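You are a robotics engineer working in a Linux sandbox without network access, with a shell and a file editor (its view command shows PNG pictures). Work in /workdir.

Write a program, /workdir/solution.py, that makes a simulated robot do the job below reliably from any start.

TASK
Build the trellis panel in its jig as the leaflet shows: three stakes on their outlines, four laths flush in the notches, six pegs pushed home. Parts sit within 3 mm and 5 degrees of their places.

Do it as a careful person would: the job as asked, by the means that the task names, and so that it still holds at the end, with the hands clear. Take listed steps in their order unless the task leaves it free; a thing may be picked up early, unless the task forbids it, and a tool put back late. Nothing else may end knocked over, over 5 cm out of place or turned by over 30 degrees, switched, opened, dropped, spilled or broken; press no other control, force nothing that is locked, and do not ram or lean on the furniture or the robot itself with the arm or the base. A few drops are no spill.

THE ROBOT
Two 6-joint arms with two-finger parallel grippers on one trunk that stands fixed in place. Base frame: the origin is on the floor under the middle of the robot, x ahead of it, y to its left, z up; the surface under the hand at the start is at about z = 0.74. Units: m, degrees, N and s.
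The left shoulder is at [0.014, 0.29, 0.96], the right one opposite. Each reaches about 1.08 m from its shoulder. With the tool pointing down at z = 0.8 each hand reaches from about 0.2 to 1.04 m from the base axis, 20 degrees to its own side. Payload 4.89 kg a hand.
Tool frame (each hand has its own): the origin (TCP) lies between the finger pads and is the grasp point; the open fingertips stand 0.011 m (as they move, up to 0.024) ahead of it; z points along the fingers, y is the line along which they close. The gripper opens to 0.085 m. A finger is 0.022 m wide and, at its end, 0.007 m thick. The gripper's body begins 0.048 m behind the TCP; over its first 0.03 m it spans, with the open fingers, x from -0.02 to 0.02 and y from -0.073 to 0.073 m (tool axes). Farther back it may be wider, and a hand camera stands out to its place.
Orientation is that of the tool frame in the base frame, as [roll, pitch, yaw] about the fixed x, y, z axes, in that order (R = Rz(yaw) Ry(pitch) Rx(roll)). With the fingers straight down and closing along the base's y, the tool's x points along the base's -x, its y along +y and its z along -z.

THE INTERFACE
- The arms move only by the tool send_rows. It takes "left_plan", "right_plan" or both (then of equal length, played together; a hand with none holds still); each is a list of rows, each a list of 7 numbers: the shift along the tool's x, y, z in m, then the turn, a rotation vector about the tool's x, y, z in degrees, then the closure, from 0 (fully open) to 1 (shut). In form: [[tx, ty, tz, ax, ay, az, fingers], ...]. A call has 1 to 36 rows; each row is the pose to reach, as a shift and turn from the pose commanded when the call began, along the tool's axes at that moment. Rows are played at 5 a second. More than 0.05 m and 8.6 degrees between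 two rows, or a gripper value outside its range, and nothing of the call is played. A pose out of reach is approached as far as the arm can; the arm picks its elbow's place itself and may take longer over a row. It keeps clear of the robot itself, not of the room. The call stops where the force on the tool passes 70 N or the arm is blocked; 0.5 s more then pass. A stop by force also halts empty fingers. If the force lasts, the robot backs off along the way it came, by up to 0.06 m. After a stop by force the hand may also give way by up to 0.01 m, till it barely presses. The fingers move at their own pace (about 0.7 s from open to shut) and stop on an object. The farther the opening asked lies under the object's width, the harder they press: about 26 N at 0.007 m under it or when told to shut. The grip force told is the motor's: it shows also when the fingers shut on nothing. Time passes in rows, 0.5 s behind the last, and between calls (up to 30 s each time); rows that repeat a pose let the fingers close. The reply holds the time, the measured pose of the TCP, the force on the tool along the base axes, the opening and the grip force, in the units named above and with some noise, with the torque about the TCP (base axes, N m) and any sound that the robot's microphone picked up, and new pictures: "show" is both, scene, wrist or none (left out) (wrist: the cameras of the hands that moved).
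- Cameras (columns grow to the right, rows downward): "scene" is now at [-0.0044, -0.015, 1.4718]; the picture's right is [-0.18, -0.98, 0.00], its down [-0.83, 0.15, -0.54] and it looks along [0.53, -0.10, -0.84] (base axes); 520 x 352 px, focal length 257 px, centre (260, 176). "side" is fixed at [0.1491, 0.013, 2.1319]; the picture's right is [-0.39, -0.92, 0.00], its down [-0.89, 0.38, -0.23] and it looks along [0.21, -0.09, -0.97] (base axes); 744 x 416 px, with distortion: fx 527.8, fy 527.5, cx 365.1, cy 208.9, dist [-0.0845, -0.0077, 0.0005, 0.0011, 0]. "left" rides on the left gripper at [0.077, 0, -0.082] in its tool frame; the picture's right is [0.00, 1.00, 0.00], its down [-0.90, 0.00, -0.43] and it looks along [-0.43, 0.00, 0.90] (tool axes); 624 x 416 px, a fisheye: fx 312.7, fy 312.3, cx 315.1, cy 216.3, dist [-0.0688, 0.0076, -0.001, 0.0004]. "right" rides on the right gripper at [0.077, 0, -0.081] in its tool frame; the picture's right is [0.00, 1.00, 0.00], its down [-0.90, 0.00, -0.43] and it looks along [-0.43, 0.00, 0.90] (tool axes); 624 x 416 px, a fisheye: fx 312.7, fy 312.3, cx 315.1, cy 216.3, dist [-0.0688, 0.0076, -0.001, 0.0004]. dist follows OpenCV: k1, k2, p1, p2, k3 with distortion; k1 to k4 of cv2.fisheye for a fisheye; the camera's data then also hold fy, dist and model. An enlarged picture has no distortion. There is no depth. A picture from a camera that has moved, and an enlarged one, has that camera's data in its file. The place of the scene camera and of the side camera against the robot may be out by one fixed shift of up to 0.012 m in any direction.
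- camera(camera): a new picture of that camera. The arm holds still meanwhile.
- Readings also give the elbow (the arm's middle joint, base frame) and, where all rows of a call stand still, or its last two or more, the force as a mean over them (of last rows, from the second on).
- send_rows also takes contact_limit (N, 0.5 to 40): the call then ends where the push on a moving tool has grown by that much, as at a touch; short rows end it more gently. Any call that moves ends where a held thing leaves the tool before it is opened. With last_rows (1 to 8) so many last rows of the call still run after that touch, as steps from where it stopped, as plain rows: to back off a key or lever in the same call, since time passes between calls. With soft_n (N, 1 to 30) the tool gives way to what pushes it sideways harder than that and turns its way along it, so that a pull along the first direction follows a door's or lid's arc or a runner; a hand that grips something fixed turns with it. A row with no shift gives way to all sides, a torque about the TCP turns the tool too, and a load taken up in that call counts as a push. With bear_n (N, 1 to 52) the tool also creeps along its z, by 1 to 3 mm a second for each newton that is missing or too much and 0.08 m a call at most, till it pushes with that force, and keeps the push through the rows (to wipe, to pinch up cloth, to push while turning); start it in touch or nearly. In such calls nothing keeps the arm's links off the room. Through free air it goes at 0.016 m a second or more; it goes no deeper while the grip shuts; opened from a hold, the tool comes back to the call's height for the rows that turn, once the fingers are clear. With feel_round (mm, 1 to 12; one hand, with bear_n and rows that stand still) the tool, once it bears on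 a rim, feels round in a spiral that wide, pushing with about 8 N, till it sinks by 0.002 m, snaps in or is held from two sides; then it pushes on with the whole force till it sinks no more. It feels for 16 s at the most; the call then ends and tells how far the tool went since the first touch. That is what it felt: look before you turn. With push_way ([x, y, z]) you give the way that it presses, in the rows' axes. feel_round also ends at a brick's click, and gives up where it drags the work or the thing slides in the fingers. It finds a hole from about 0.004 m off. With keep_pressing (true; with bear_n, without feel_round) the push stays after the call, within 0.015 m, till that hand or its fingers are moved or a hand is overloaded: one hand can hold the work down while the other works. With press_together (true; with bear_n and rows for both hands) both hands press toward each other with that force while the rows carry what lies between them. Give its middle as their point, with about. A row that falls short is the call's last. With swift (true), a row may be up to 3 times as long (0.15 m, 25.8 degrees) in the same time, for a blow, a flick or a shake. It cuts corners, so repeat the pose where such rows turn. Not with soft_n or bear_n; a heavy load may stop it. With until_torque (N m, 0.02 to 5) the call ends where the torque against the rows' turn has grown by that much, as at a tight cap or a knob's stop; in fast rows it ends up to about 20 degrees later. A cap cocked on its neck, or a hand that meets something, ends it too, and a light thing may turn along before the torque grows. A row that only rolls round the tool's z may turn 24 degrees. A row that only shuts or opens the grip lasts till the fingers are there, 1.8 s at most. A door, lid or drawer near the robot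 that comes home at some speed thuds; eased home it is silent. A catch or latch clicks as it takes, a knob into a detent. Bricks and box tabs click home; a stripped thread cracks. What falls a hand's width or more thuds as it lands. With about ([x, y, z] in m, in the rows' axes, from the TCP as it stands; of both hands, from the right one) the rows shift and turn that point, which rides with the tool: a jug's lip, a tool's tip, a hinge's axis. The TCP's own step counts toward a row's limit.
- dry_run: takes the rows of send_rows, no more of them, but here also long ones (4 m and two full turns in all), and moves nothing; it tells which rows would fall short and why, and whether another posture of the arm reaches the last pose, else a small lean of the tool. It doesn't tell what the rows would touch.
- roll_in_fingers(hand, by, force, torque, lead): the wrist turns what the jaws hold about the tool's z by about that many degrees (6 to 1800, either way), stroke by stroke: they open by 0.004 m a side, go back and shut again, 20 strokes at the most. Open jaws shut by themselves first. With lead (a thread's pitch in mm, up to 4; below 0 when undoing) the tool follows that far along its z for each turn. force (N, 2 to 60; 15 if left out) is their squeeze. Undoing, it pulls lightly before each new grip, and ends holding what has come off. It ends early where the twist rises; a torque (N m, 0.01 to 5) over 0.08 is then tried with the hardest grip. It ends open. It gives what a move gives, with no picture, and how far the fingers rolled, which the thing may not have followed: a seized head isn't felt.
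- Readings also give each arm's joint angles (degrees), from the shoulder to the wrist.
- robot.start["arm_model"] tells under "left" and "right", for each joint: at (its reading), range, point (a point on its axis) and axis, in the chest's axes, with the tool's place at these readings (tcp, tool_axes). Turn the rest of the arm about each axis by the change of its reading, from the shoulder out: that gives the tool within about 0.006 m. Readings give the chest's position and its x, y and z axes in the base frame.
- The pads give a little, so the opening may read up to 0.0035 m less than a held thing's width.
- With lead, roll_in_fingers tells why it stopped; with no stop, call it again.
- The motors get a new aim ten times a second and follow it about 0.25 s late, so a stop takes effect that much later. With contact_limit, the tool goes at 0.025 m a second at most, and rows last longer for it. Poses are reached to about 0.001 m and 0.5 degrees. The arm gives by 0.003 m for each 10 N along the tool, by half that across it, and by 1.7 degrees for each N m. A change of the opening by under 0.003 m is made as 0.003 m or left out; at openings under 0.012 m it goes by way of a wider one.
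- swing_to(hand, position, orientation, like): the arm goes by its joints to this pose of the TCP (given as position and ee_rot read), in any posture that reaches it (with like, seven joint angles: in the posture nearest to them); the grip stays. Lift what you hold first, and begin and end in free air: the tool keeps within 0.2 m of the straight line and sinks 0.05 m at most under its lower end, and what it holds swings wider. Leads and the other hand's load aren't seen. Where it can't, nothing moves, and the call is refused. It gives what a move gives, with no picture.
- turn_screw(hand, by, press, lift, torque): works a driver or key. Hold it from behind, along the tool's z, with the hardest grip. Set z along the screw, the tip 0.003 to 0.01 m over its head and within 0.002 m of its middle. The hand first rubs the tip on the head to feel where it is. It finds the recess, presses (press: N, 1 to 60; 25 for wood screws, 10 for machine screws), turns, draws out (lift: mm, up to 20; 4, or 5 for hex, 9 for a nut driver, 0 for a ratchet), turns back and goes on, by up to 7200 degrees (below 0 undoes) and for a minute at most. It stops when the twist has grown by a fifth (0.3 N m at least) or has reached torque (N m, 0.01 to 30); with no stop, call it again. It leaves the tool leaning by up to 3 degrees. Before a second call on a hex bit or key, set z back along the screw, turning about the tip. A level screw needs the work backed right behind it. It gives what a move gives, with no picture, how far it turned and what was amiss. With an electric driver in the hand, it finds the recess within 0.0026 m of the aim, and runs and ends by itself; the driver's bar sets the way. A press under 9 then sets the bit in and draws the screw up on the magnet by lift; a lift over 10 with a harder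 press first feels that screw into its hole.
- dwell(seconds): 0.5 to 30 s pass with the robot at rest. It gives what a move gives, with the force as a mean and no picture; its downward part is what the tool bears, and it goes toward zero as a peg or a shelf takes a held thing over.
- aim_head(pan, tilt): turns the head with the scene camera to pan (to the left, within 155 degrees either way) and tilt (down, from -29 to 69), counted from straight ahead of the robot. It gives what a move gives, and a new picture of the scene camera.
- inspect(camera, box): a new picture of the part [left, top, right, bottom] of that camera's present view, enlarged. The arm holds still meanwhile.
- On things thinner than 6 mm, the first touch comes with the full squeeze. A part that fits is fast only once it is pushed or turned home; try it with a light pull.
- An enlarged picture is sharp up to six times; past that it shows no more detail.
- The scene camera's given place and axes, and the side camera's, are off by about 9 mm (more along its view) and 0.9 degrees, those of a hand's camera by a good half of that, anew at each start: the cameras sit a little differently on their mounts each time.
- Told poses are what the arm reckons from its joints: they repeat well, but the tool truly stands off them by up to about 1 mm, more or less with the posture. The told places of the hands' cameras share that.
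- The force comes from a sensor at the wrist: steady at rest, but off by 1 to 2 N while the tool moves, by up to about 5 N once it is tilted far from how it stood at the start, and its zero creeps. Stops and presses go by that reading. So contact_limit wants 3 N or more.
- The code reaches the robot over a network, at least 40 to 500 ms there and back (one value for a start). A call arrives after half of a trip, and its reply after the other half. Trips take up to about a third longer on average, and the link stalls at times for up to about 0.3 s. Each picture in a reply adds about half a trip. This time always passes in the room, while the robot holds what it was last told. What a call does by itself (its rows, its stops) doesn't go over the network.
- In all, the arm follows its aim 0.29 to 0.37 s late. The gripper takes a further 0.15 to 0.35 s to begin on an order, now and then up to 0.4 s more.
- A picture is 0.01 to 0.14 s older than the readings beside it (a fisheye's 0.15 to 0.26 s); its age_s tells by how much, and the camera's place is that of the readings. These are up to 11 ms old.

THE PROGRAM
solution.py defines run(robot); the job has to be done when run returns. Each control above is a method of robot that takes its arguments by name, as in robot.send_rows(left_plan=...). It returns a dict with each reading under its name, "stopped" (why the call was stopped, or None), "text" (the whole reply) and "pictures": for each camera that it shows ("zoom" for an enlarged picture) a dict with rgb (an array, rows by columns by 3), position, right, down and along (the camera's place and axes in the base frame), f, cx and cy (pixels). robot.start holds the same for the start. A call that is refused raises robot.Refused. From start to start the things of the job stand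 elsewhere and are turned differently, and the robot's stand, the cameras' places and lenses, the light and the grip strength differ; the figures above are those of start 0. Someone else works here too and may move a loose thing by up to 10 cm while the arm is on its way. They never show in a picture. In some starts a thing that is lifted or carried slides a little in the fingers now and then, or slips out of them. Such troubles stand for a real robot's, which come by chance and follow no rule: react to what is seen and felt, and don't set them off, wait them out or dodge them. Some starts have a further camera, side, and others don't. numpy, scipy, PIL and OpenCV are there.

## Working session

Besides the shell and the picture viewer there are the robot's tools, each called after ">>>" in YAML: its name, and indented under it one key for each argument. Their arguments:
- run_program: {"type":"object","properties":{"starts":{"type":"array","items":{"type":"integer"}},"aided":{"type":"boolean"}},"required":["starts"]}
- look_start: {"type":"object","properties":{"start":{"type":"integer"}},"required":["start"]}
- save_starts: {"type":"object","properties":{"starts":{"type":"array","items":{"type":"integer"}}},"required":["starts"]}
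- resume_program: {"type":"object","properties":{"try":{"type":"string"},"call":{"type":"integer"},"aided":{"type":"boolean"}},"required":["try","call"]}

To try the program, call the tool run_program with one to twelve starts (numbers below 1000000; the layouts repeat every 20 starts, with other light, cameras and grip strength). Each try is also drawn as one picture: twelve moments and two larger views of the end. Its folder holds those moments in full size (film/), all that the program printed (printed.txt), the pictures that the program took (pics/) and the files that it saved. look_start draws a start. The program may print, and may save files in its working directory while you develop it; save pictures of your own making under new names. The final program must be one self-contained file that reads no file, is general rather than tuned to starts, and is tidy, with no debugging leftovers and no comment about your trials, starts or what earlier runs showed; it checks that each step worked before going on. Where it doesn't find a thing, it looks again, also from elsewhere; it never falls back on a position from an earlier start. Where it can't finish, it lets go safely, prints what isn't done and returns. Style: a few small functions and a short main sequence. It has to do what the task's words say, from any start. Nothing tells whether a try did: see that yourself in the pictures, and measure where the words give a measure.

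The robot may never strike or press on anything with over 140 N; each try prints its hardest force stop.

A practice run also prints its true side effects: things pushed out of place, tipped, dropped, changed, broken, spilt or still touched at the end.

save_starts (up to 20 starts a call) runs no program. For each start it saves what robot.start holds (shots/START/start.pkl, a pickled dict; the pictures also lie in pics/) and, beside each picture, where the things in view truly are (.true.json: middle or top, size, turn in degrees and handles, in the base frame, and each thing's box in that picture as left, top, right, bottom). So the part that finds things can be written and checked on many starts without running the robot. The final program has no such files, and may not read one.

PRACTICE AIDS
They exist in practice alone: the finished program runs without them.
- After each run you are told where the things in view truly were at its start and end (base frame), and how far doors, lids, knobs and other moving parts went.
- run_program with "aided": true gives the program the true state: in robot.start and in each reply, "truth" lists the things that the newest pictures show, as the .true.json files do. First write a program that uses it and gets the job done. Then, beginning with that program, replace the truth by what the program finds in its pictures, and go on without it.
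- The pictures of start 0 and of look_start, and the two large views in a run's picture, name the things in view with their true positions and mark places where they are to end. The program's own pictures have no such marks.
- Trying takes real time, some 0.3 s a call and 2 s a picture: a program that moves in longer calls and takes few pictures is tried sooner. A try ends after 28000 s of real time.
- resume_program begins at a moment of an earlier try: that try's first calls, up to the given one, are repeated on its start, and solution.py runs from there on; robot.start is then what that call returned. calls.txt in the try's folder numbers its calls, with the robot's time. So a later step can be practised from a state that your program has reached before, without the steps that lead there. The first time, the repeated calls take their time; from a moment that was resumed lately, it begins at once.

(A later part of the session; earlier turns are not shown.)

```bash
cd /workdir; wc -l src/*.py; cat src/a_geom.py src/b_view.py
```

```text
   82 src/a_geom.py
  240 src/b_view.py
  212 src/c_parts.py
  105 src/d_hand.py
   34 src/dev.py
  122 src/e_cell.py
   28 src/exp1.py
  153 src/f_job.py
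  976 total
"""Builds the trellis panel in its jig: three stakes, two drilled laths, two long laths, six pegs.

Poses are 4x4 matrices in the base frame, lengths are metres and angles degrees.
A hand's frame has its origin at the TCP, z up the fingers, y along their closing
line and x away from the hand's camera. A part's frame is at its middle, with x along
a stake or lath (toward a stake's point) and z up (toward a peg's head). The jig's frame
is at the middle of its plate's top, with x toward the stakes' points.
"""
import itertools
from collections import namedtuple

import cv2
import numpy as np
from numpy.linalg import inv, norm
from scipy.ndimage import gaussian_filter, gaussian_filter1d, map_coordinates
from scipy.optimize import least_squares
from scipy.spatial import ConvexHull
from scipy.spatial.transform import Rotation

TABLE = 0.74
PLATE = 0.012
ROWS = (-0.06, 0.0, 0.06)
NOTCHES = (-0.15, -0.075, 0.0, 0.075)
DRILLED = (-0.15, 0.075)
TOOL_AXES = np.diag([-1.0, 1.0, -1.0, 1.0])


class Failed(Exception):
    """A step could not be done."""


# ---------------------------------------------------------------- geometry

def pose(x=0.0, y=0.0, z=0.0, yaw=0.0, pitch=0.0, roll=0.0):
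    return frame(Rotation.from_euler("xyz", [roll, pitch, yaw], degrees=True).as_matrix(), (x, y, z))


def frame(axes, origin):
    result = np.eye(4)
    result[:3, :3], result[:3, 3] = axes, origin
    return result


def nudge(step):
    """The pose made of a shift and a rotation vector in radians."""
    return frame(Rotation.from_rotvec(step[3:6]).as_matrix(), step[:3])


def offset(start, end):
    """The shift and the rotation vector from one pose to another, in the first one's axes."""
    step = inv(start) @ end
    return step[:3, 3], Rotation.from_matrix(step[:3, :3]).as_rotvec(degrees=True)


def apply(place, points):
    return np.asarray(points, float) @ place[:3, :3].T + place[:3, 3]


def heading(place):
    return np.degrees(np.arctan2(-place[0, 1], place[1, 1]))


def wrap(angle):
    return (angle + 180) % 360 - 180


def unit(vectors):
    return vectors / (norm(vectors, axis=-1, keepdims=True) + 1e-12)


def lattice(xs, ys, zs):
    return np.stack(np.meshgrid(xs, ys, zs, indexing="ij"), -1).astype(float)


def circle(radius, z=0.0, count=20):
    turn = np.linspace(0, 2 * np.pi, count, endpoint=False)
    return np.c_[radius * np.cos(turn), radius * np.sin(turn), np.full(count, z)]


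def ramp(value, low, high):
    return np.clip((value - low) / (high - low), 0, 1).astype(np.float32)


# ---------------------------------------------------------------- pictures

def told_place(picture):
    axes = np.column_stack([picture["right"], picture["down"], picture["along"]])
    return frame(Rotation.from_matrix(axes).as_matrix(), picture["position"])


class View:
    """A hand camera's picture, with its warmth, greenness and brightness measured against the mat's colour."""

    def __init__(self, picture, hand_pose, opening, mount, mat_colour):
        self.picture, self.hand_pose, self.opening = picture, hand_pose, opening
        self.camera = hand_pose @ mount
        self.rgb = picture["rgb"].astype(np.float32)
        red, green, blue = np.moveaxis(np.log((self.rgb + 6) / (np.float32(mat_colour) + 6)), -1, 0)
        self.warmth, self.greenness, self.brightness = 2 * red - green - blue, 2 * green - red - blue, red
        self.mat = ramp(-abs(self.warmth), -0.36, -0.2) * ramp(-self.greenness, -0.36, -0.2)

    def project(self, points, camera=None):
        camera = self.camera if camera is None else camera
        lens = self.picture
        ray = (np.asarray(points) - camera[:3, 3]) @ camera[:3, :3]
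        if lens.get("model") == "fisheye":
            aside = np.hypot(ray[..., 0], ray[..., 1]) + 1e-12
            angle = np.arctan2(aside, ray[..., 2])
            scale = angle * np.polyval([*lens["dist"][::-1], 1], angle ** 2) / aside
        else:
            scale = 1 / np.maximum(ray[..., 2], 1e-6)
        return ray[..., :2] * scale[..., None] * (lens["f"], lens.get("fy", lens["f"])) + (lens["cx"], lens["cy"])

    def sample(self, image, points):
        """The values of a one-channel image at these points in space; zero outside it."""
        pixels = np.moveaxis(self.project(points), -1, 0)
        return map_coordinates(image, pixels[::-1], order=1, output=np.float32)

    def shows(self, points):
        """Whether these points are in the picture and not behind the hand's own fingers."""
        pixels = self.project(points)
        size = np.array(self.rgb.shape[1::-1])
        inside = np.all((pixels > 5) & (pixels < size - 6), -1)
        if self.picture.get("model") == "fisheye":
            inside &= norm(pixels - size / 2, axis=-1) < 0.47 * size[0]
        to_hand = inv(self.hand_pose)
        eye = apply(to_hand, self.camera[:3, 3])
        flat = flatten(apply(to_hand, points), eye)
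        for solid in finger_solids(self.opening):
            inside &= ~within(ConvexHull(flatten(solid, eye)), flat)
        return inside


def flatten(points, eye):
    """Central projection from the eye onto a level plane below it."""
    return (points[..., :2] - eye[:2]) / np.maximum(eye[2] - points[..., 2:], 1e-3)


def within(hull, flat):
    return np.all(flat @ hull.equations[:, :2].T + hull.equations[:, 2] < 0, -1)


def overhead(view, image, cell, height):
    """The image as a map of a level plane round the camera, and the map's points."""
    span = np.arange(-1.3 * (view.camera[2, 3] - TABLE), 1.3 * (view.camera[2, 3] - TABLE), cell)
    points = lattice(view.camera[0, 3] + span, view.camera[1, 3] + span, [height])[:, :, 0]
    return view.sample(image, points), points


def mean_of(region):
    return np.float32(region / region.sum())


def fingertip(opening):
    """How far the fingertips stand ahead of the TCP."""
    return 0.024 - (opening - 0.015) ** 2 / 0.38


def finger_solids(opening):
    """Corner points of the two pads, their linkages and the palm."""
    tip, half = -fingertip(opening), opening / 2
    solids = [lattice((-0.02, 0.02), (-0.07, 0.07), (0.044, 0.07))]
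    for side in (-1, 1):
        solids.append(lattice((-0.012, 0.012), side * (half + np.array([0, 0.009])), (tip - 0.001, tip + 0.04)))
        solids.append(np.vstack([lattice((-0.015, 0.015), side * (half + np.array([0, 0.03])), (tip + 0.034,)),
                                 lattice((-0.02, 0.02), side * np.array([0.005, 0.075]), (0.05,))]))
    return [solid.reshape(-1, 3) for solid in solids]


def crosswise(view, points, along):
    """The pixels of points on a contour, and the directions from its left to its right there."""
    pixels = view.project(points)
    tangent = unit(view.project(points + 1e-4 * along) - pixels)
    return pixels, tangent[:, ::-1] * (-1, 1)


def profiles(image, pixels, across, steps):
    """The image's values across a contour, averaged a little along it."""
    track = pixels[:, None] + steps[:, None] * across[:, None]
    tangent = across[:, None, ::-1] * (1, -1)
    return np.mean([map_coordinates(image, np.moveaxis(track + k * tangent, -1, 0)[::-1], order=1) for k in (-1, 0, 1)], 0)


def nearest_peak(strength, clear, steps, reach):
    """Where each profile has its nearest strong peak, and whether it has one."""
    clear &= (abs(steps) <= reach) & (strength >= np.roll(strength, 1, 1)) & (strength >= np.roll(strength, -1, 1))
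    rows = np.arange(len(strength))
    best = np.argmax(clear * np.sqrt(abs(strength)) / (1 + (steps / reach) ** 2), 1)
    before, peak, after = (strength[rows, best + k] for k in (-1, 0, 1))
    shift = steps[best] + 0.25 * np.clip((before - after) / (2 * (before - 2 * peak + after) - 1e-9), -1, 1)
    return shift[:, None], clear[rows, best]


def find_lines(view, points, along, reach):
    """Searches across a contour for a thin dark line. Gives the pixels found, the way searched and the hits."""
    pixels, across = crosswise(view, points, along)
    steps = np.arange(-reach - 4, reach + 4.01, 0.25)
    profile = profiles(view.brightness, pixels, across, steps)
    sides = np.array([np.roll(profile, 12, 1), np.roll(profile, -12, 1)])
    clear = (sides.min(0) - profile > 0.05) & (np.ptp(sides, axis=0) < 0.3) & (sides.min(0) > 0.15)
    shift, hits = nearest_peak(gaussian_filter1d(profile, 3, order=2), clear, steps, reach)
    return pixels + shift * across, across, hits


def find_edges(view, points, along, reach, contrast):
    """Like find_lines, for an edge where the contrast image falls; it lies where the two colours mix evenly."""
    pixels, across = crosswise(view, points, along)
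    steps = np.arange(-reach - 4, reach + 4.01, 0.25)
    fall = -12 * gaussian_filter1d(profiles(contrast, pixels, across, steps), 3.5, order=1)
    shift, hits = nearest_peak(fall, fall > 0.08, steps, reach)
    pixels = pixels + shift * across
    for half in (2.5, 2.0):
        steps = np.linspace(-half, half, 12)
        colours = np.dstack([profiles(view.rgb[..., channel], pixels, across, steps) for channel in range(3)])
        colours -= colours[:, -1:]
        share = (colours * colours[:, :1]).sum(-1) / ((colours[:, :1] ** 2).sum(-1) + 1e-6)
        pixels = pixels + (np.clip(share, 0, 1).mean(1, keepdims=True) - 0.5) * 2.2 * half * across
    return pixels, across, hits


# ---------------------------------------------------------------- the jig

def jig_height(points):
    """The height of the bare jig, or of the table beside it, at points in the jig's frame."""
    u, v = points[..., 0], abs(points[..., 1])
    stops = abs(abs(u) - 0.19) < 0.009
    guides = ((abs(u - 0.12) < 0.009) | (abs(u + 0.114) < 0.009)) & (abs((v + 0.03) % 0.06 - 0.03) > 0.0105)
    plate = np.where((abs(u) < 0.204) & (v < 0.087), 0.0, -PLATE)
    return np.where((stops | guides) & (v < 0.082), 0.008, plate)


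def jig_outlines():
    """Points on the three printed outlines, and the lines' directions there."""
    lines = []
    for v in ROWS:
        lines.append(((-0.1783, v - 0.007), (-0.1783, v + 0.007), 10))
        for side in (-0.01, 0.01):
            lines += [((-0.172, v + side), (-0.135, v + side), 6), ((-0.095, v + side), (0.1, v + side), 20),
                      ((0.1442, v + 0.9 * side), (0.1683, v + 0.3 * side), 10)]
    points = np.vstack([np.linspace((*a, 0), (*b, 0), count) for a, b, count in lines])
    along = np.vstack([np.tile(unit(np.subtract((*b, 0), (*a, 0))), (count, 1)) for a, b, count in lines])
    return points, along


def spot_jig(view):
    """The jig's rough pose from its colours, and how well they match."""
    ground = lattice(np.arange(0.2, 1.1, 0.004), np.arange(-0.7, 0.7, 0.004), [TABLE + PLATE])[:, :, 0]
    image = np.dstack([view.sample(view.rgb[..., channel], ground) for channel in range(3)])
    patch = lattice(*[np.arange(-0.24, 0.24, 0.004)] * 2, [0])[:, :, 0]
    colours = np.float32([(70, 100, 140), (210, 210, 210), (80, 130, 90)])
    results = []
    for yaw in range(50, 131, 2):
        local = apply(pose(yaw=-yaw), patch)
        rows, columns = np.nonzero((abs(local[..., 0]) < 0.216) & (abs(local[..., 1]) < 0.099))
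        local = local[rows.min():rows.max() + 1, columns.min():columns.max() + 1]
        match = cv2.matchTemplate(image, colours[np.sign(jig_height(local)).astype(int) + 1], cv2.TM_CCOEFF_NORMED)
        corner = ground[np.unravel_index(match.argmax(), match.shape)]
        results.append((pose(*corner - patch[rows.min(), columns.min()], yaw), match.max()))
    return max(results, key=lambda result: result[1])


def align_outlines(view, jig):
    """Shifts a rough pose of the jig to where most of its outlines fall on dark lines."""
    dark_lines = cv2.morphologyEx(view.brightness, cv2.MORPH_BLACKHAT, np.ones((7, 7), np.uint8))
    dark_lines = cv2.GaussianBlur(ramp(dark_lines, 0.05, 0.25), (0, 0), 1)
    points = jig_outlines()[0][::2]
    shifts = lattice(np.arange(-0.021, 0.022, 0.003), np.arange(-0.018, 0.0181, 0.001),
                     np.arange(-0.018, 0.019, 0.006)).reshape(-1, 1, 3)
    results = []
    for yaw in (-1.5, -0.75, 0, 0.75, 1.5):
        match = view.sample(dark_lines, apply(jig @ pose(yaw=yaw), points + shifts)).mean(1)
        results.append((jig @ pose(yaw=yaw) @ pose(*shifts[match.argmax(), 0]), match.max()))
    return max(results, key=lambda result: result[1])


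def calibrate(views, mount):
    """Finds the camera's true mount and the jig's pose together, from the outlines in several views."""
    points, along = jig_outlines()
    rough = spot_jig(views[0])[0]
    first = max((align_outlines(views[0], rough @ pose(yaw=yaw)) for yaw in (0, 180)), key=lambda found: found[1])[0]
    step, edges = np.zeros(12), {}

    def errors(step):
        places = apply(first @ nudge(step[:6]), points)
        gaps = [((view.project(places, view.hand_pose @ mount @ nudge(step[6:])) - found) * across).sum(1)[good]
                for view, (found, across, good) in edges.items()]
        return np.concatenate([*gaps, 1e4 * step[3:5], 100 * step[6:9], 50 * step[9:]])

    for new, reach in [([view], 5) for view in views] + [(views, 4), (views, 2)]:
        for view in new:
            view.camera = view.hand_pose @ mount @ nudge(step[6:])
            jig = first @ nudge(step[:6])
            jig = jig if view in edges else align_outlines(view, jig)[0]
            edges[view] = find_lines(view, apply(jig, points), along @ jig[:3, :3].T, reach)
        step = least_squares(errors, step, loss="soft_l1" if reach > 4 else "cauchy", f_scale=0.5, x_scale=1e-3, max_nfev=40).x
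    quality = np.sum(abs(errors(step)) < 1) / (len(points) * len(views))
    return mount @ nudge(step[6:]), first @ nudge(step[:6]), quality


def mat_colour(view, jig):
    """The colour of the mat round the jig."""
    ground = lattice(np.arange(-0.3, 0.3, 0.01), (-0.11, -0.1, 0.1, 0.11, 0.12), [-PLATE]).reshape(-1, 3)
    ground = apply(jig, np.vstack([ground, lattice((-0.25, -0.23, 0.23, 0.25), np.arange(-0.1, 0.1, 0.01), [-PLATE]).reshape(-1, 3)]))
    colours = np.column_stack([view.sample(view.rgb[..., channel], ground[view.shows(ground)]) for channel in range(3)])
    blueness = colours[:, 2] / (colours[:, 0] + 10)
    return np.median(colours[blueness >= np.median(blueness)], 0)


def spot_leaflet(view, jig):
    """The middle of the foot of the leaflet that stands behind the jig, with x pointing back."""
    paper = ramp(view.warmth, 0.2, 0.4) * ramp(view.brightness, 0.05, 0.3)
    image, points = overhead(view, paper, 0.004, TABLE)
    image[jig_height(0.9 * apply(inv(jig), points)) >= 0] = 0
    behind = (points[..., 0] > jig[0, 3] + 0.08) & (abs(points[..., 1] - jig[1, 3]) < 0.25)
    patch = lattice(*[0.004 * np.arange(-64, 65)] * 2, [0])[:, :, 0]
    results = []
    for yaw in range(-30, 31, 2):
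        back, aside, _ = np.moveaxis(apply(pose(yaw=-yaw), patch), -1, 0)
        face = (abs(back - 0.012) < 0.012) & (abs(aside) < 0.21)
        score = behind * cv2.filter2D(image, -1, mean_of(face) - mean_of(~face & (abs(back) < 0.024) & (abs(aside) < 0.25)))
        results.append((pose(*points[np.unravel_index(score.argmax(), score.shape)], yaw), score.max()))
    return max(results, key=lambda result: result[1])[0]
```

```bash
cd /workdir; cat src/c_parts.py src/d_hand.py
```

```text
# ---------------------------------------------------------------- the parts

def block(start, end, top, half_width=0.01, end_half_width=0.01, bottom=-0.008):
    """Corner points of a length of stick; at full height its top edges are chamfered."""
    chamfer = 0.0025 * (top > 0)
    return np.array([(x, side * max(half - inset, 0.001), z)
                     for x, half in ((start, half_width), (end, end_half_width)) for side in (-1, 1)
                     for inset, z in ((0, bottom), (0, top - chamfer), (chamfer, top))])


def between(places, length):
    """The stretches of a stick that notches at these places leave whole."""
    cuts = [-length / 2, *(place + side * 0.0104 for place in places for side in (-1, 1)), length / 2]
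    return list(zip(cuts[::2], cuts[1::2]))


class Part:
    """A kind of part. Its shape is a list of convex pieces."""

    def __init__(self, name, pieces):
        self.name, self.pieces = name, pieces
        self.corners = np.vstack(pieces)

    def marks(self):
        """Points on edges within the silhouette, and the edges' directions."""
        return np.empty((0, 3)), np.empty((0, 3))


class Stick(Part):
    """A stake or lath."""

    width, viewing_distance = 0.02, 0.27
    freedom, play_in_hand = (0.01, 0.01, 0.01, 0.3, 5, 5), (0.005, 0.001, 0.001, 0.1, 1, 0.5)

    def __init__(self, name, pieces):
        super().__init__(name, pieces)
        self.half = self.corners[:, 0].max()

    def contrast(self, view):
        return view.warmth

    def spot(self, view):
        """Rough poses of what may be such sticks, with scores."""
        image, points = overhead(view, self.likeness(view), 0.003, TABLE + 0.014)
        count = int(self.half / 0.003) + 9
        patch = lattice(*[0.003 * np.arange(-count, count + 1)] * 2, [0])[:, :, 0]
        yaws, scores = np.arange(0, 180, 2.5), []
        for yaw in yaws:
            along, across, _ = np.moveaxis(abs(apply(pose(yaw=-yaw), patch)), -1, 0)
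            body, ends = along < self.half, abs(along - self.half - 0.013) < 0.009
            kernel = (mean_of(body & (across < 0.008)) - 0.7 * mean_of(body & (abs(across - 0.02) < 0.004))
                      - 0.4 * mean_of(ends & (across < 0.008)))
            scores.append(cv2.filter2D(image, -1, kernel))
        best, turn = np.max(scores, 0), yaws[np.argmax(scores, 0)]
        return [(pose(*points[cell][:2], TABLE + 0.008, turn[cell]), best[cell]) for cell in peaks(best, 0.6, 11)]

    def guesses(self, views, rough):
        return [rough @ pose(shift, 0, z, yaw) for yaw in (0, 180) for shift in (0, -0.012, 0.012) for z in (0, 0.012)]

    def keys(self, points):
        """The groups of contour points that all have to match: the whole and each end."""
        return [abs(points[:, 0]) < 1, points[:, 0] > self.half - 0.001, points[:, 0] < 0.001 - self.half]

    def grips(self, place):
        """Poses of the hand that would take the stick where it lies, with their costs."""
        return [(place @ pose(yaw=yaw) @ pose(along, 0, 0.019), 40 * abs(along - self.hold))
                for yaw in (0, 180) for along in self.hold + 0.0075 * np.arange(-8, 6) if along > 0.012 - self.half]


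class Stake(Stick):
    hold, turns = -0.0375, (0,)

    def __init__(self):
        blocks = [block(start, min(end, 0.14), 0.008) for start, end in between(NOTCHES, 0.36)]
        super().__init__("stake", [block(-0.18, 0.14, 0), block(0.14, 0.18, 0.008, 0.01, 0.002), *blocks])

    def marks(self):
        points = lattice(np.ravel(between(NOTCHES, 0.36))[1:-1], np.linspace(-0.005, 0.005, 6), [0.008])
        return points.reshape(-1, 3), np.repeat([(0, 1, 0), (0, -1, 0)] * 4, 6, 0)

    def likeness(self, view):
        return ramp(view.warmth, 0.9, 1.2) * ramp(view.brightness, -0.1, 0.3)

    def keys(self, points):
        return [abs(points[:, 0]) < 1, points[:, 0] > 0.15, points[:, 0] < -0.179]


class Lath(Stick):
    hold, turns = -0.03, (0, 180)

    def __init__(self, name, length):
        blocks = [block(start, end, 0.008, bottom=-0.007) for start, end in between(ROWS, length)]
        super().__init__(name, [block(-length / 2, length / 2, 0.008, bottom=0), *blocks])

    def contrast(self, view):
        return np.minimum(view.warmth, 2.05 - view.warmth)

    def likeness(self, view):
        return ramp(view.warmth, 0.2, 0.4) * ramp(-view.warmth, -1.35, -1.15) * ramp(view.brightness, 0.1, 0.4)


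class Peg(Part):
    width, viewing_distance, turns = 0.014, 0.17, range(0, 360, 15)
    freedom, play_in_hand = (0.01, 0.01, 0.01, 12, 12, 1), (0.001, 0.001, 0.001, 2, 2, 1)

    def __init__(self):
        super().__init__("peg", [np.vstack([circle(0.0068, 0.0008), circle(0.0068, 0.0112), circle(0.0042, 0.0139)]),
                                 np.vstack([circle(0.0038, 0.0008), circle(0.0038, -0.011), circle(0.0022, -0.0139)])])

    def contrast(self, view):
        return view.warmth - 0.5 * view.brightness

    def likeness(self, view):
        return ramp(view.warmth, 0.45, 0.75) * ramp(-view.brightness, -0.55, -0.3)

    def spot(self, view):
        image, points = overhead(view, self.likeness(view), 0.0015, TABLE + 0.014)
        radius = norm(lattice(*[0.0015 * np.arange(-14, 15)] * 2, [0])[:, :, 0], axis=-1)
        score = cv2.filter2D(image, -1, mean_of(radius < 0.0068) - 1.3 * mean_of(abs(radius - 0.017) < 0.004))
        return [(pose(*points[cell]), score[cell]) for cell in peaks(score, 0.55, 9)]

    def guesses(self, views, rough):
        """The head is where all views show a peg's colour; the shank may point any way from it."""
        span = np.arange(-0.03, 0.03, 0.0015)
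        space = lattice(rough[0, 3] + span, rough[1, 3] + span, TABLE + 0.03 + span)
        solid = np.min([view.sample(self.likeness(view), space) for view in views], 0)
        score = gaussian_filter(solid, 2.5, mode="constant") - 6 * norm((space - rough[:3, 3])[..., :2], axis=-1)
        head = space[np.unravel_index(score.argmax(), score.shape)]
        leans = [(0, 0), (0, 180), *itertools.product(range(0, 360, 45), (35, 90))]
        return [pose(*head, yaw, pitch) @ pose(z=-0.006) for yaw, pitch in leans]

    def keys(self, points):
        return [points[:, 2] > 0, points[:, 2] < -0.001]

    def grips(self, place):
        head, axis = apply(place, (0, 0, 0.007)), place[:3, 2]
        bearing = np.degrees(np.arctan2(axis[1], axis[0]))
        if axis[2] > 0.99:
            stances = [(yaw, 0) for yaw in self.turns]
        else:
            stances = itertools.product((bearing, bearing + 180), (0, -15, 15, -30, 45, 58))
        return [(pose(*head, yaw, pitch) @ pose(-along, 0, 0.0185), 60 * abs(along))
                for yaw, pitch in stances for along in (0, -0.0075, 0.0075)]


STAKE, DRILLED_LATH, LONG_LATH, PEG = Stake(), Lath("drilled lath", 0.166), Lath("long lath", 0.21), Peg()


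def contour(part, place, view):
    """Points on the part's silhouette and on its notches' edges, with the part's wood to their left."""
    eye = view.camera[:3, 3]
    pieces = [apply(place, piece) for piece in part.pieces]
    hulls = [ConvexHull(flatten(piece, eye)) for piece in pieces]
    points, along = [], []
    for piece, hull in zip(pieces, hulls):
        ring = piece[hull.vertices]
        for start, end in zip(ring, np.roll(ring, -1, 0)):
            count = int(np.clip(norm(end - start) / 0.0025, 1, 40))
            points += [start + (k + 0.5) / count * (end - start) for k in range(count)]
            along += [unit(end - start)] * count
    points, along = np.array(points), np.array(along)
    beside = flatten(points + 0.0003 * unit(np.cross(along, eye - points)), eye)
    outer = ~np.any([within(hull, beside) for hull in hulls], 0)
    marks, ways = part.marks()
    points, along = np.vstack([points[outer], apply(place, marks)]), np.vstack([along[outer], ways @ place[:3, :3].T])
    shown = view.shows(points)
    return points[shown], along[shown]


def fit(part, views, place, freedom, reaches=(8, 4, 2.5)):
    """Moves a guessed pose onto the part's edges, mostly within the given freedom along and about its own axes.

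    Gives the pose, the contour's points in the part's frame and which of them lie on an edge.
    """
    weights, step = 1 / np.r_[freedom[:3], np.radians(freedom[3:])], np.zeros(6)

    def gaps(step):
        return np.concatenate([((view.project(apply(place @ nudge(step), points)) - found) * across).sum(1)
                               for view, points, found, across, _ in edges])

    for reach in reaches:
        edges, current = [], place @ nudge(step)
        for view in views:
            points, along = contour(part, current, view)
            edges.append((view, apply(inv(current), points), *find_edges(view, points, along, reach, part.contrast(view))))
        good = np.concatenate([edge[-1] for edge in edges])

        def errors(step):
            gap = gaps(step)[good] * 5 / reach
            return np.r_[np.sign(gap) * np.sqrt(np.log1p(gap ** 2) * 12 * len(views) / len(good)), weights * step]

        step = least_squares(errors, step, x_scale=1e-3, max_nfev=25).x
    return place @ nudge(step), np.vstack([edge[1] for edge in edges]), good & (abs(gaps(step)) < 1.3)


def peaks(score, least, apart):
    """The cells of a map's local maxima."""
    highest = cv2.dilate(score, np.ones((apart, apart), np.uint8))
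    return [tuple(cell) for cell in np.argwhere((score > least) & (score >= highest))]


def best_fit(part, views, guesses, freedom, whole=True):
    """The best of the fits from these guesses, and the share of its contour that matches where it matches least."""
    def rated(guess, reaches):
        place, points, hits = fit(part, views, guess, freedom, reaches)
        shares = [hits[group].mean() for group in part.keys(points) if group.any()] if whole else [hits.mean()]
        return place, min(shares), np.mean(shares)

    tried = sorted((rated(guess, (8, 4)) for guess in guesses), key=lambda result: -result[2])
    return max((rated(result[0], (6, 3, 2)) for result in tried[:3]), key=lambda result: result[2])[:2]


# ---------------------------------------------------------------- the arms

def hand_points(opening):
    """Points on the hand's fingers, body, camera and wrist."""
    tip = -fingertip(opening)
    pads = [lattice(np.linspace(-0.012, 0.012, 7), side * (opening / 2 + np.array([0.001, 0.004, 0.008])), [tip])
            for side in (-1, 1)]
    camera = lattice((-0.105, -0.06), (-0.025, 0.025), (0.07, 0.115))
    wrist = [circle(0.045, z, 8) for z in (0.1, 0.15, 0.2, 0.25)]
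    return np.vstack([points.reshape(-1, 3) for points in (*pads, *finger_solids(opening), camera, *wrist)])


def aimed(point, distance, yaw=0.0, pitch=0.0, roll=0.0):
    """The hand's pose from which its camera sees a point from that far, a little above the picture's middle."""
    return pose(*point, yaw, pitch, roll) @ pose(0.077 - 0.2 * distance, 0, 0.98 * distance - 0.082)


class Hand:
    """One arm with its gripper and camera."""

    def __init__(self, robot, name):
        self.robot, self.name = robot, name
        self.read(robot.start)
        self.closure = 0.0
        self.shoulder = np.add(robot.start["chest position"], robot.start["arm_model"][name]["point"][0])
        self.home = pose(0.42, np.copysign(0.62, self.shoulder[1]), TABLE + 0.34)
        self.mount = inv(self.pose) @ told_place(robot.start["pictures"][name])
        self.mat_colour = np.full(3, 90.0)
        self.jig = None

    def read(self, reply):
        roll, pitch, yaw = reply[self.name + "_ee_rot"]
        self.pose = pose(*reply[self.name + "_position"], yaw, pitch, roll) @ TOOL_AXES
        self.opening = reply[self.name + "_width"]
        self.force = np.array(reply.get(self.name + "_mean force", reply[self.name + "_ft_force"]))
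        self.reply = reply

    def bearing(self, place):
        """The heading of the arm's upright plane for a pose of the hand."""
        x, y, _ = apply(place, (0, 0, 0.242)) - self.shoulder
        return np.degrees(np.arctan2(y, x) + np.copysign(np.arcsin(0.134 / max(np.hypot(x, y), 0.134)), self.shoulder[1]))

    def margin(self, place):
        """Roughly how far a pose lies within the arm's reach, with the forearm off the trunk and the bench."""
        bearing = self.bearing(place)
        outward, normal = pose(yaw=bearing)[:3, :2].T
        link = unit(np.cross(normal, place[:3, 2]))
        wrist = apply(place, (0, 0, 0.242)) - 0.1 * link
        stretch = np.hypot((wrist - self.shoulder) @ outward, wrist[2] - self.shoulder[2])
        twist = np.degrees(np.arctan2(link @ place[:3, 1], link @ place[:3, 0]))
        across = -bearing * np.sign(self.shoulder[1])
        return min(0.8 - stretch, 3 * (stretch - 0.16), (160 - abs(twist)) / 200, (53 - across) / 200, wrist[2] - TABLE - 0.11)

    def path(self, start, goal, step):
        """Poses along a straight line; the wrist turns the way that its stops allow."""
        turns = [self.bearing(end) + wrap(heading(end) - self.bearing(end)) for end in (start, goal)]
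        leans = [pose(yaw=-turn)[:3, :3] @ end[:3, :3] for turn, end in zip(turns, (start, goal))]
        lean = Rotation.from_matrix(leans[0].T @ leans[1]).as_rotvec()
        shift = goal[:3, 3] - start[:3, 3]
        count = int(max(norm(shift) / step, (abs(turns[1] - turns[0]) + np.degrees(norm(lean))) / 7)) + 1
        return [pose(*start[:3, 3] + share * shift, turns[0] + share * (turns[1] - turns[0]))
                @ frame(leans[0], 0) @ nudge(np.r_[0, 0, 0, share * lean])
                for share in np.arange(1, count + 1) / count]

    def play(self, poses, **options):
        """Goes through the poses; false if something stopped the hand."""
        for first in range(0, len(poses), 24):
            start = self.pose @ TOOL_AXES
            rows = [[*map(float, np.concatenate(offset(start, place @ TOOL_AXES))), self.closure]
                    for place in poses[first:first + 24]]
            self.read(self.robot.send_rows(**{self.name + "_plan": rows}, **options))
            if self.reply["stopped"]:
                return False
        return True

    def move(self, goal, step=0.04, rest=0, **options):
        return self.play(self.path(self.pose, goal, step) + [goal] * rest, **options)

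    def settle(self, goal, step=0.02):
        """Goes to the goal and takes out what error is left."""
        for _ in range(4):
            self.move(goal, step, rest=2)
            shift, turn = offset(self.pose, goal)
            if norm(shift) < 0.00025 and norm(turn) < 0.16:
                break

    def feel(self, goal, limit=4.0, step=0.0015):
        """Creeps toward the goal till it touches something; gives the distance left."""
        self.move(goal, step, contact_limit=limit)
        return norm(offset(self.pose, goal)[0])

    def rise(self, height, step=0.015):
        self.move(pose(z=height) @ self.pose, step)

    def set_fingers(self, opening):
        closure = float(np.clip(1 - opening / 0.0853, 0, 1))
        if closure != self.closure:
            self.closure = closure
            self.play([self.pose] * 3)

    def look(self):
        self.play([self.pose] * 2, show="wrist")
        return View(self.reply["pictures"][self.name], self.pose, self.opening, self.mount, self.mat_colour)
```

```bash
cd /workdir; cat src/e_cell.py src/f_job.py src/dev.py mk.sh w/lg.py w/core.py
```

```text
# ---------------------------------------------------------------- the workplace

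SIGHTS = ((0, 0.27, 0, 15, 0), (0, 0.2, 0, -22, 0), (0.08, 0.17, -30, 0, 15), (0.04, 0.19, -80, -20, 0),
          (0, 0.2, -90, 10, 0), (-0.08, 0.17, 30, 0, -15), (-0.04, 0.19, 80, -20, 0), (0, 0.2, 90, 25, 0))
NO_LOAD = np.empty((0, 3))


class Cell:
    """The two hands, what stands in their way, and the parts that are built in so far."""

    def __init__(self, robot):
        self.hands = [Hand(robot, "left"), Hand(robot, "right")]
        self.leaflet, self.built, self.last_seen = pose(x=2), [], np.array([0.4, 0, TABLE])

    @property
    def jig(self):
        return self.hands[0].jig

    def allows(self, hand, place, points):
        """Whether the hand reaches the pose with these points of it clear of the leaflet."""
        back, aside, up = apply(inv(self.leaflet) @ place, points).T
        inside = (abs(aside) < 0.23) & (up < 0.28) & (abs(back - 0.0965) < 0.104 - 0.364 * up)
        return hand.margin(place) > 0 and not inside.any()

    def near(self, hand, place):
        """The nearest allowed pose at the same height."""
        points = hand_points(hand.opening)
        ways = unit((apply(place, (0, 0, 0.242)) - hand.shoulder) * (1, 1, 0)), np.array([1, 0, 0])
        shifted = (pose(*shift * way) @ place for shift in sorted(np.arange(-0.5, 0.3, 0.01), key=abs) for way in ways)
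        return next((option for option in shifted if self.allows(hand, option, points)), hand.pose)

    def travel(self, hand, goal, load=NO_LOAD):
        """Takes the hand up, across and down to the goal, with the other hand out of its way."""
        for other in self.hands:
            if other is not hand and goal is not hand.home and norm(offset(other.pose, other.home)[0]) > 0.02:
                self.travel(other, other.home)
        points = np.vstack([hand_points(hand.opening), load])

        def lifted(place, x=None):
            rise = max(TABLE + 0.055 - apply(place, points)[:, 2].min(), 0)
            return pose(0 if x is None else x - place[0, 3], 0, rise) @ place

        start, end = lifted(hand.pose), lifted(goal)
        stops = [[start, end]] + [[start, lifted(start, x), lifted(end, x), end] for x in (0.56, 0.48, 0.42)]
        routes = [[lifted(place) for leg in zip(route, route[1:]) for place in hand.path(*leg, 0.04)] for route in stops]
        route = min(routes, key=lambda route: sum(not self.allows(hand, place, points) for place in route))
        if start[2, 3] > hand.pose[2, 3] + 0.002:
            hand.move(start, 0.02)
        if not (hand.play(route) and (end[2, 3] < goal[2, 3] + 0.001 or hand.move(goal, 0.02))):
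            raise Failed(f"the {hand.name} hand was stopped on its way: {hand.reply['stopped']}")

    def look_from(self, hand, place):
        hand.set_fingers(0.085) if hand.pose[2, 3] > TABLE + 0.1 else None
        self.travel(hand, self.near(hand, place))
        hand.set_fingers(0.085)
        return hand.look()

    def get_bearings(self):
        """Finds the jig and the leaflet, and calibrates both hands' cameras on the jig."""
        for hand in self.hands:
            hand.move(self.near(hand, pose(*hand.pose[:2, 3], TABLE + 0.36)))
            self.travel(hand, hand.home)
        for hand in self.hands:
            for y in (0, -0.2, 0.2):
                view = self.look_from(hand, aimed((0.62, y, TABLE), 0.48, 0, 10))
                jig, match = spot_jig(view)
                if match < 0.6:
                    continue
                hand.mat_colour, centre = mat_colour(view, jig), jig[:3, 3]
                self.leaflet = spot_leaflet(self.look_from(hand, aimed(centre + (0.1, 0.04, 0), 0.46, 0, 10)), jig)
                views = [self.look_from(hand, aimed(centre + (-0.02, aside, 0), *sight)) for aside, *sight in SIGHTS]
                mount, jig, quality = calibrate(views, hand.mount)
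                note("calibrated", hand.name, jig[:3, 3] * 1000, heading(jig), quality, self.leaflet[:3, 3], heading(self.leaflet))
                if quality > 0.66:
                    hand.mount, hand.jig = mount, jig
                    break
            else:
                raise Failed(f"the {hand.name} hand's camera can't make out the jig")

    def nearest_hand(self, point):
        return self.hands[int(point[1] < 0)]

    def candidates(self, part):
        """Rough poses of loose parts: the convincing ones as they are seen, then None, then the doubtful ones."""
        lookouts = self.jig[:3, 3] + lattice((-0.16, 0.04), (-0.34, 0, 0.34), [-PLATE]).reshape(-1, 3)
        doubtful = []
        for point in sorted(lookouts, key=lambda point: norm(point - self.last_seen)):
            view = self.look_from(self.nearest_hand(point), aimed(point, 0.38, 0, 10))
            for rough, score in sorted(part.spot(view), key=lambda found: -found[1]):
                if not any(norm(offset(self.jig @ seat, rough)[0][:2]) < 0.02 and kind is part for kind, seat in self.built):
                    if score > 0.84:
                        yield rough
                    else:
                        doubtful.append((rough, score))
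        yield None
        for rough, _ in sorted(doubtful, key=lambda found: -found[1])[:12]:
            yield rough

    def examine(self, part, rough):
        """Looks at a spot from three sides; gives the part's pose there, or None, and the views."""
        hand = self.nearest_hand(rough[:3, 3])
        views = [self.look_from(hand, aimed(rough[:3, 3], part.viewing_distance, yaw, -22)) for yaw in (70, 0, -70)]
        place, match = best_fit(part, views, part.guesses(views, rough), part.freedom)
        if part is PEG and place[2, 2] > 0.99:
            place = pose(*apply(place, (0, 0, 0.007))) @ pose(z=-0.007)
        note("examined", part.name, place[:3, 3] * 1000, heading(place), place[2, :3], match)
        return place if match > 0.55 else None, views

    def floor(self, views, points):
        """How high things may stand under these points: the jig and the panel are known, bare mat is seen."""
        ground = points * (1, 1, 0) + (0, 0, TABLE)
        bare = np.any([view.sample(view.mat, ground) > 0.5 for view in views], 0)
        local = apply(inv(self.jig), ground)
        height = TABLE + PLATE + jig_height(local)
        height[(height < TABLE + 0.001) & ~bare] = TABLE + 0.028
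        for part, seat in self.built:
            top = part.corners.max(0)
            under = np.all(abs(apply(inv(seat), local)[..., :2]) < top[:2], -1)
            height[under] = np.maximum(height[under], TABLE + PLATE + seat[2, 3] + top[2])
        return height


# ---------------------------------------------------------------- moving a part

Plan = namedtuple("Plan", "cost hand place views grip opening target")
CLEAN = 6


def plan_move(cell, part, place, views, targets, target_views=()):
    """The cheapest way to take the part from its place to one of the poses that targets gives for a hand."""
    def blocked(seen, at, points):
        points = apply(at, points)
        return np.sum(points[:, 2] < cell.floor(seen, points))

    def strain(hand, at):
        return 0.004 * abs(heading(at)) + 15 * max(0.07 - hand.margin(at), 0) + 1 - at[2, 2]

    picks, best = [], Plan(np.inf, *[None] * 6)
    for spare, tightness in ((0.012, 0), (0.005, 1)):
        points = hand_points(part.width + spare)
        for grip, cost in part.grips(place):
            cost += tightness + 2 * blocked(views, grip, points)
            picks += [(cost + strain(hand, grip), hand, grip, part.width + spare)
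                      for hand in cell.hands if cell.allows(hand, grip, points)]
    points = hand_points(part.width + 0.008)
    for cost, hand, grip, opening in sorted(picks, key=lambda pick: pick[0]):
        for target in targets(hand) if cost < best.cost else ():
            goal = target @ inv(place) @ grip
            total = cost + strain(hand, goal)
            if total < best.cost and goal[2, 2] > 0.7 and cell.allows(hand, goal, points):
                if not blocked(target_views, pose(z=0.008 * (part is PEG)) @ goal, points):
                    best = Plan(total, hand, place, views, grip, opening, target)
    return best


def check_grip(hand, part):
    if not part.width - 0.0045 < hand.opening < part.width + 0.002:
        raise Failed(f"the {hand.name} hand doesn't hold the {part.name}")


def pick(cell, part, plan):
    """Takes the part after a last look; gives its pose in the hand."""
    hand, grasp = plan.hand, inv(plan.place) @ plan.grip
    cell.travel(hand, pose(z=0.05) @ plan.grip)
    hand.set_fingers(plan.opening)
    view = hand.look()
    match = fit(part, [view], plan.place, (0.002, 0.002, 0.002, 2, 2, 2), (6, 3, 2))[2].mean()
    note("hover", match)
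    if match < 0.6:
        raise Failed(f"the {part.name} is no longer where it was")
    grip = fit(part, [view, *plan.views], plan.place, (0.002, 0.002, 0.002, 0.1, 0.1, 1), (4, 2))[0] @ grasp
    hand.settle(pose(z=0.02) @ grip)
    left = hand.feel(grip, step=0.003)
    note("down", left * 1000, hand.reply["stopped"])
    if left > 0.004:
        raise Failed(f"something is in the way of the fingers at the {part.name}")
    held = inv(hand.pose) @ grip @ inv(grasp)
    hand.set_fingers(0)
    note("grip", hand.opening)
    check_grip(hand, part)
    hand.rise(0.02, 0.007)
    return held


def in_hand(hand, part, held):
    """The held part's pose in the hand, as it is now."""
    view = hand.look()
    check_grip(hand, part)
    place, match = best_fit(part, [view], [hand.pose @ held], part.play_in_hand, whole=False)
    new = inv(hand.pose) @ place
    note("in hand", offset(held, new)[0] * 1000, offset(held, new)[1], match)
    return new


def deliver(cell, part, plan, held):
    """Brings the held part just over its target; gives the hand's pose that sets it there."""
    hand = plan.hand
    cell.travel(hand, pose(z=0.035) @ plan.target @ inv(held), apply(held, part.corners))
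    for height in (0.02, 0.02 if part is PEG else 0.012):
        held = in_hand(hand, part, held)
        hand.settle(pose(z=height) @ plan.target @ inv(held))
    return plan.target @ inv(held)


def let_go(hand, part):
    hand.set_fingers(part.width + 0.008)
    hand.rise(0.04, 0.01)


def insert(cell, part, plan, goal):
    hand = plan.hand
    base = hand.force
    if part is PEG:
        hand.feel(goal, 4)
        note("peg in", offset(goal, hand.pose)[0] * 1000, hand.force - base, hand.reply["stopped"])
        hand.look()
        let_go(hand, part)
        hand.look()
        hand.set_fingers(0)
        home = plan.target @ pose(z=0.014 + fingertip(0))
        home = pose(*home[:3, 3], heading(goal))
        hand.settle(pose(z=0.017) @ home)
        base = hand.force
        for limit in (4, 12, 25, 40):
            hand.feel(pose(z=-0.005 - limit * 0.0003) @ home, limit, 0.001)
            note("  push", limit, offset(home, hand.pose)[0] * 1000, hand.force - base, hand.reply["stopped"])
        hand.rise(0.03)
        return
    hand.feel(pose(z=-0.003) @ goal, 8)
    note("inserted", offset(goal, hand.pose)[0] * 1000, hand.force - base, hand.reply["stopped"])
    hand.play([hand.pose] * 8, bear_n=20)
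    note("pressed", offset(goal, hand.pose)[0] * 1000, offset(goal, hand.pose)[1], hand.force - base, hand.reply["stopped"])
    hand.look()
    let_go(hand, part)
    hand.look()


def build_in(cell, part, seat):
    for _ in range(3):
        try:
            for rough in cell.candidates(part):
                if rough is None:
                    continue
                place, views = cell.examine(part, rough)
                if place is not None:
                    break
            else:
                raise Failed(f"no {part.name} was found")
            cell.last_seen = place[:3, 3]
            plan = plan_move(cell, part, place, views, lambda hand: [hand.jig @ seat @ pose(yaw=yaw) for yaw in part.turns])
            if plan.hand is None:
                raise Failed("no plan")
            note("plan", plan.cost, plan.hand.name, heading(plan.grip), plan.opening, (inv(place) @ plan.grip)[:3, 3] * 1000)
            insert(cell, part, plan, deliver(cell, part, plan, pick(cell, part, plan)))
            cell.built.append((part, seat))
            return
        except Failed as trouble:
            note("FAILED", trouble)


def run(robot):
    cell = Cell(robot)
    cell.get_bearings()
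    for v in ROWS:
        build_in(cell, STAKE, pose(0, v, 0.008))
    for u in DRILLED:
        build_in(cell, DRILLED_LATH, pose(u, 0, 0.008, 90))
    for u in (-0.075, 0):
        build_in(cell, LONG_LATH, pose(u, 0, 0.008, 90))
    for u, v in itertools.product(DRILLED, ROWS):
        build_in(cell, PEG, pose(u, v, 0.016))
    for hand in cell.hands:
        cell.travel(hand, hand.home)


import pickle as _pk, time as _tm
np.set_printoptions(precision=2, suppress=True, linewidth=170)
class _Rec:
    def __init__(s, robot):
        s.robot = robot; s.start = robot.start; s.Refused = robot.Refused; s.log = []; s.add('start', {}, robot.start)
    def add(s, n, kw, r):
        q = dict(r); q['pictures'] = {c: {k: (cv2.imencode('.png', v)[1] if k == 'rgb' else v) for k, v in p.items()} for c, p in r.get('pictures', {}).items()}
        s.log.append((n, kw, q))
    def __getattr__(s, n):
        def f(**kw):
            r = getattr(s.robot, n)(**kw); s.add(n, kw, r)
            if r.get('stopped') and 'as much as was asked' not in r['stopped']: note('!!stop', r['stopped'][:150])
            if 'sound' in r['text'] or 'heard' in r['text']: note('!!sound', [l for l in r['text'].split('\n') if 'sound' in l or 'heard' in l])
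            return r
        return f
_NOTES = open('notes.txt', 'w')
def note(*a):
    print(len(REC.log) - 1, *[round(float(x), 3) if isinstance(x, (float, np.floating)) else x[:50] if isinstance(x, str) and 'as was asked' in x else x for x in a], file=_NOTES, flush=True)
_run = run
_init = Cell.__init__
def _keep(s, robot):
    global CELL
    CELL = s; _init(s, robot)
Cell.__init__ = _keep
def run(robot):
    global REC
    REC = rec = _Rec(robot)
    try: _run(rec)
    finally:
        _pk.dump(rec.log, open('log.pkl', 'wb'))
        _pk.dump({h.name: (h.mount, h.jig, h.mat_colour) for h in CELL.hands} | {'leaflet': CELL.leaflet}, open('cal.pkl', 'wb'))
        note('end', rec.log[-1][2]['clock'])
cd /workdir; cat src/[a-f]_*.py src/${1:-dev.py} > solution.py; python -m py_compile solution.py
import pickle,cv2,numpy as np,glob
def log(run):
    f=glob.glob(f'/workdir/runs/{run}*/log.pkl')[0] if '/' not in run else run
    L=pickle.load(open(f,'rb'))
    for n,kw,r in L:
        for p in r['pictures'].values():
            p['rgb']=cv2.imdecode(p['rgb'],1)
    return L
import os
from core import *
from mont import mont
class Run:
    def __init__(s,run):
        s.dir=glob.glob(f'/workdir/runs/{run}')[0] if '_' in run else glob.glob(f'/workdir/runs/{run}*')[0]
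        s.L=pickle.load(open(s.dir+'/log.pkl','rb')); s.cal=pickle.load(open(s.dir+'/cal.pkl','rb'))
    def pics(s,a=0,b=10**9): return [i for i,(n,k,r) in enumerate(s.L) if r['pictures'] and a<=i<=b and i>0]
    def view(s,i):
        r=s.L[i][2]; h=[k for k in r['pictures'] if k in('left','right')][0]; p=dict(r['pictures'][h]); p['rgb']=cv2.imdecode(p['rgb'],1)
        v=View(p,hpose(r,h),r[h+'_width'],s.cal[h][0],s.cal[h][2]); v.name=h; v.jig=s.cal[h][1]; return v
def crop(v,centre,size,k,things=()):
    im=cv2.resize(v.picture['rgb'],None,fx=k,fy=k,interpolation=cv2.INTER_CUBIC)
    for part,place,col in things:
        p,a=contour(part,place,v)
        for q in v.project(p): cv2.circle(im,tuple(np.int32((q+.5)*k*16-8)),20,col,-1,cv2.LINE_AA,4)
    c=np.clip(v.project(centre),size/2,np.array([624,416])-size/2); x,y=np.int32((c-size/2)*k)
    return im[y:y+size*k,x:x+size*k]
import glob
for _f in sorted(glob.glob('/workdir/src/[a-e]_*.py')): exec(compile(open(_f).read(),_f,'exec'))
np.set_printoptions(precision=2, suppress=True, linewidth=170)
def hpose(r,name):
    roll,pitch,yaw=r[name+'_ee_rot']; return pose(*r[name+'_position'],yaw,pitch,roll)@TOOL_AXES
```

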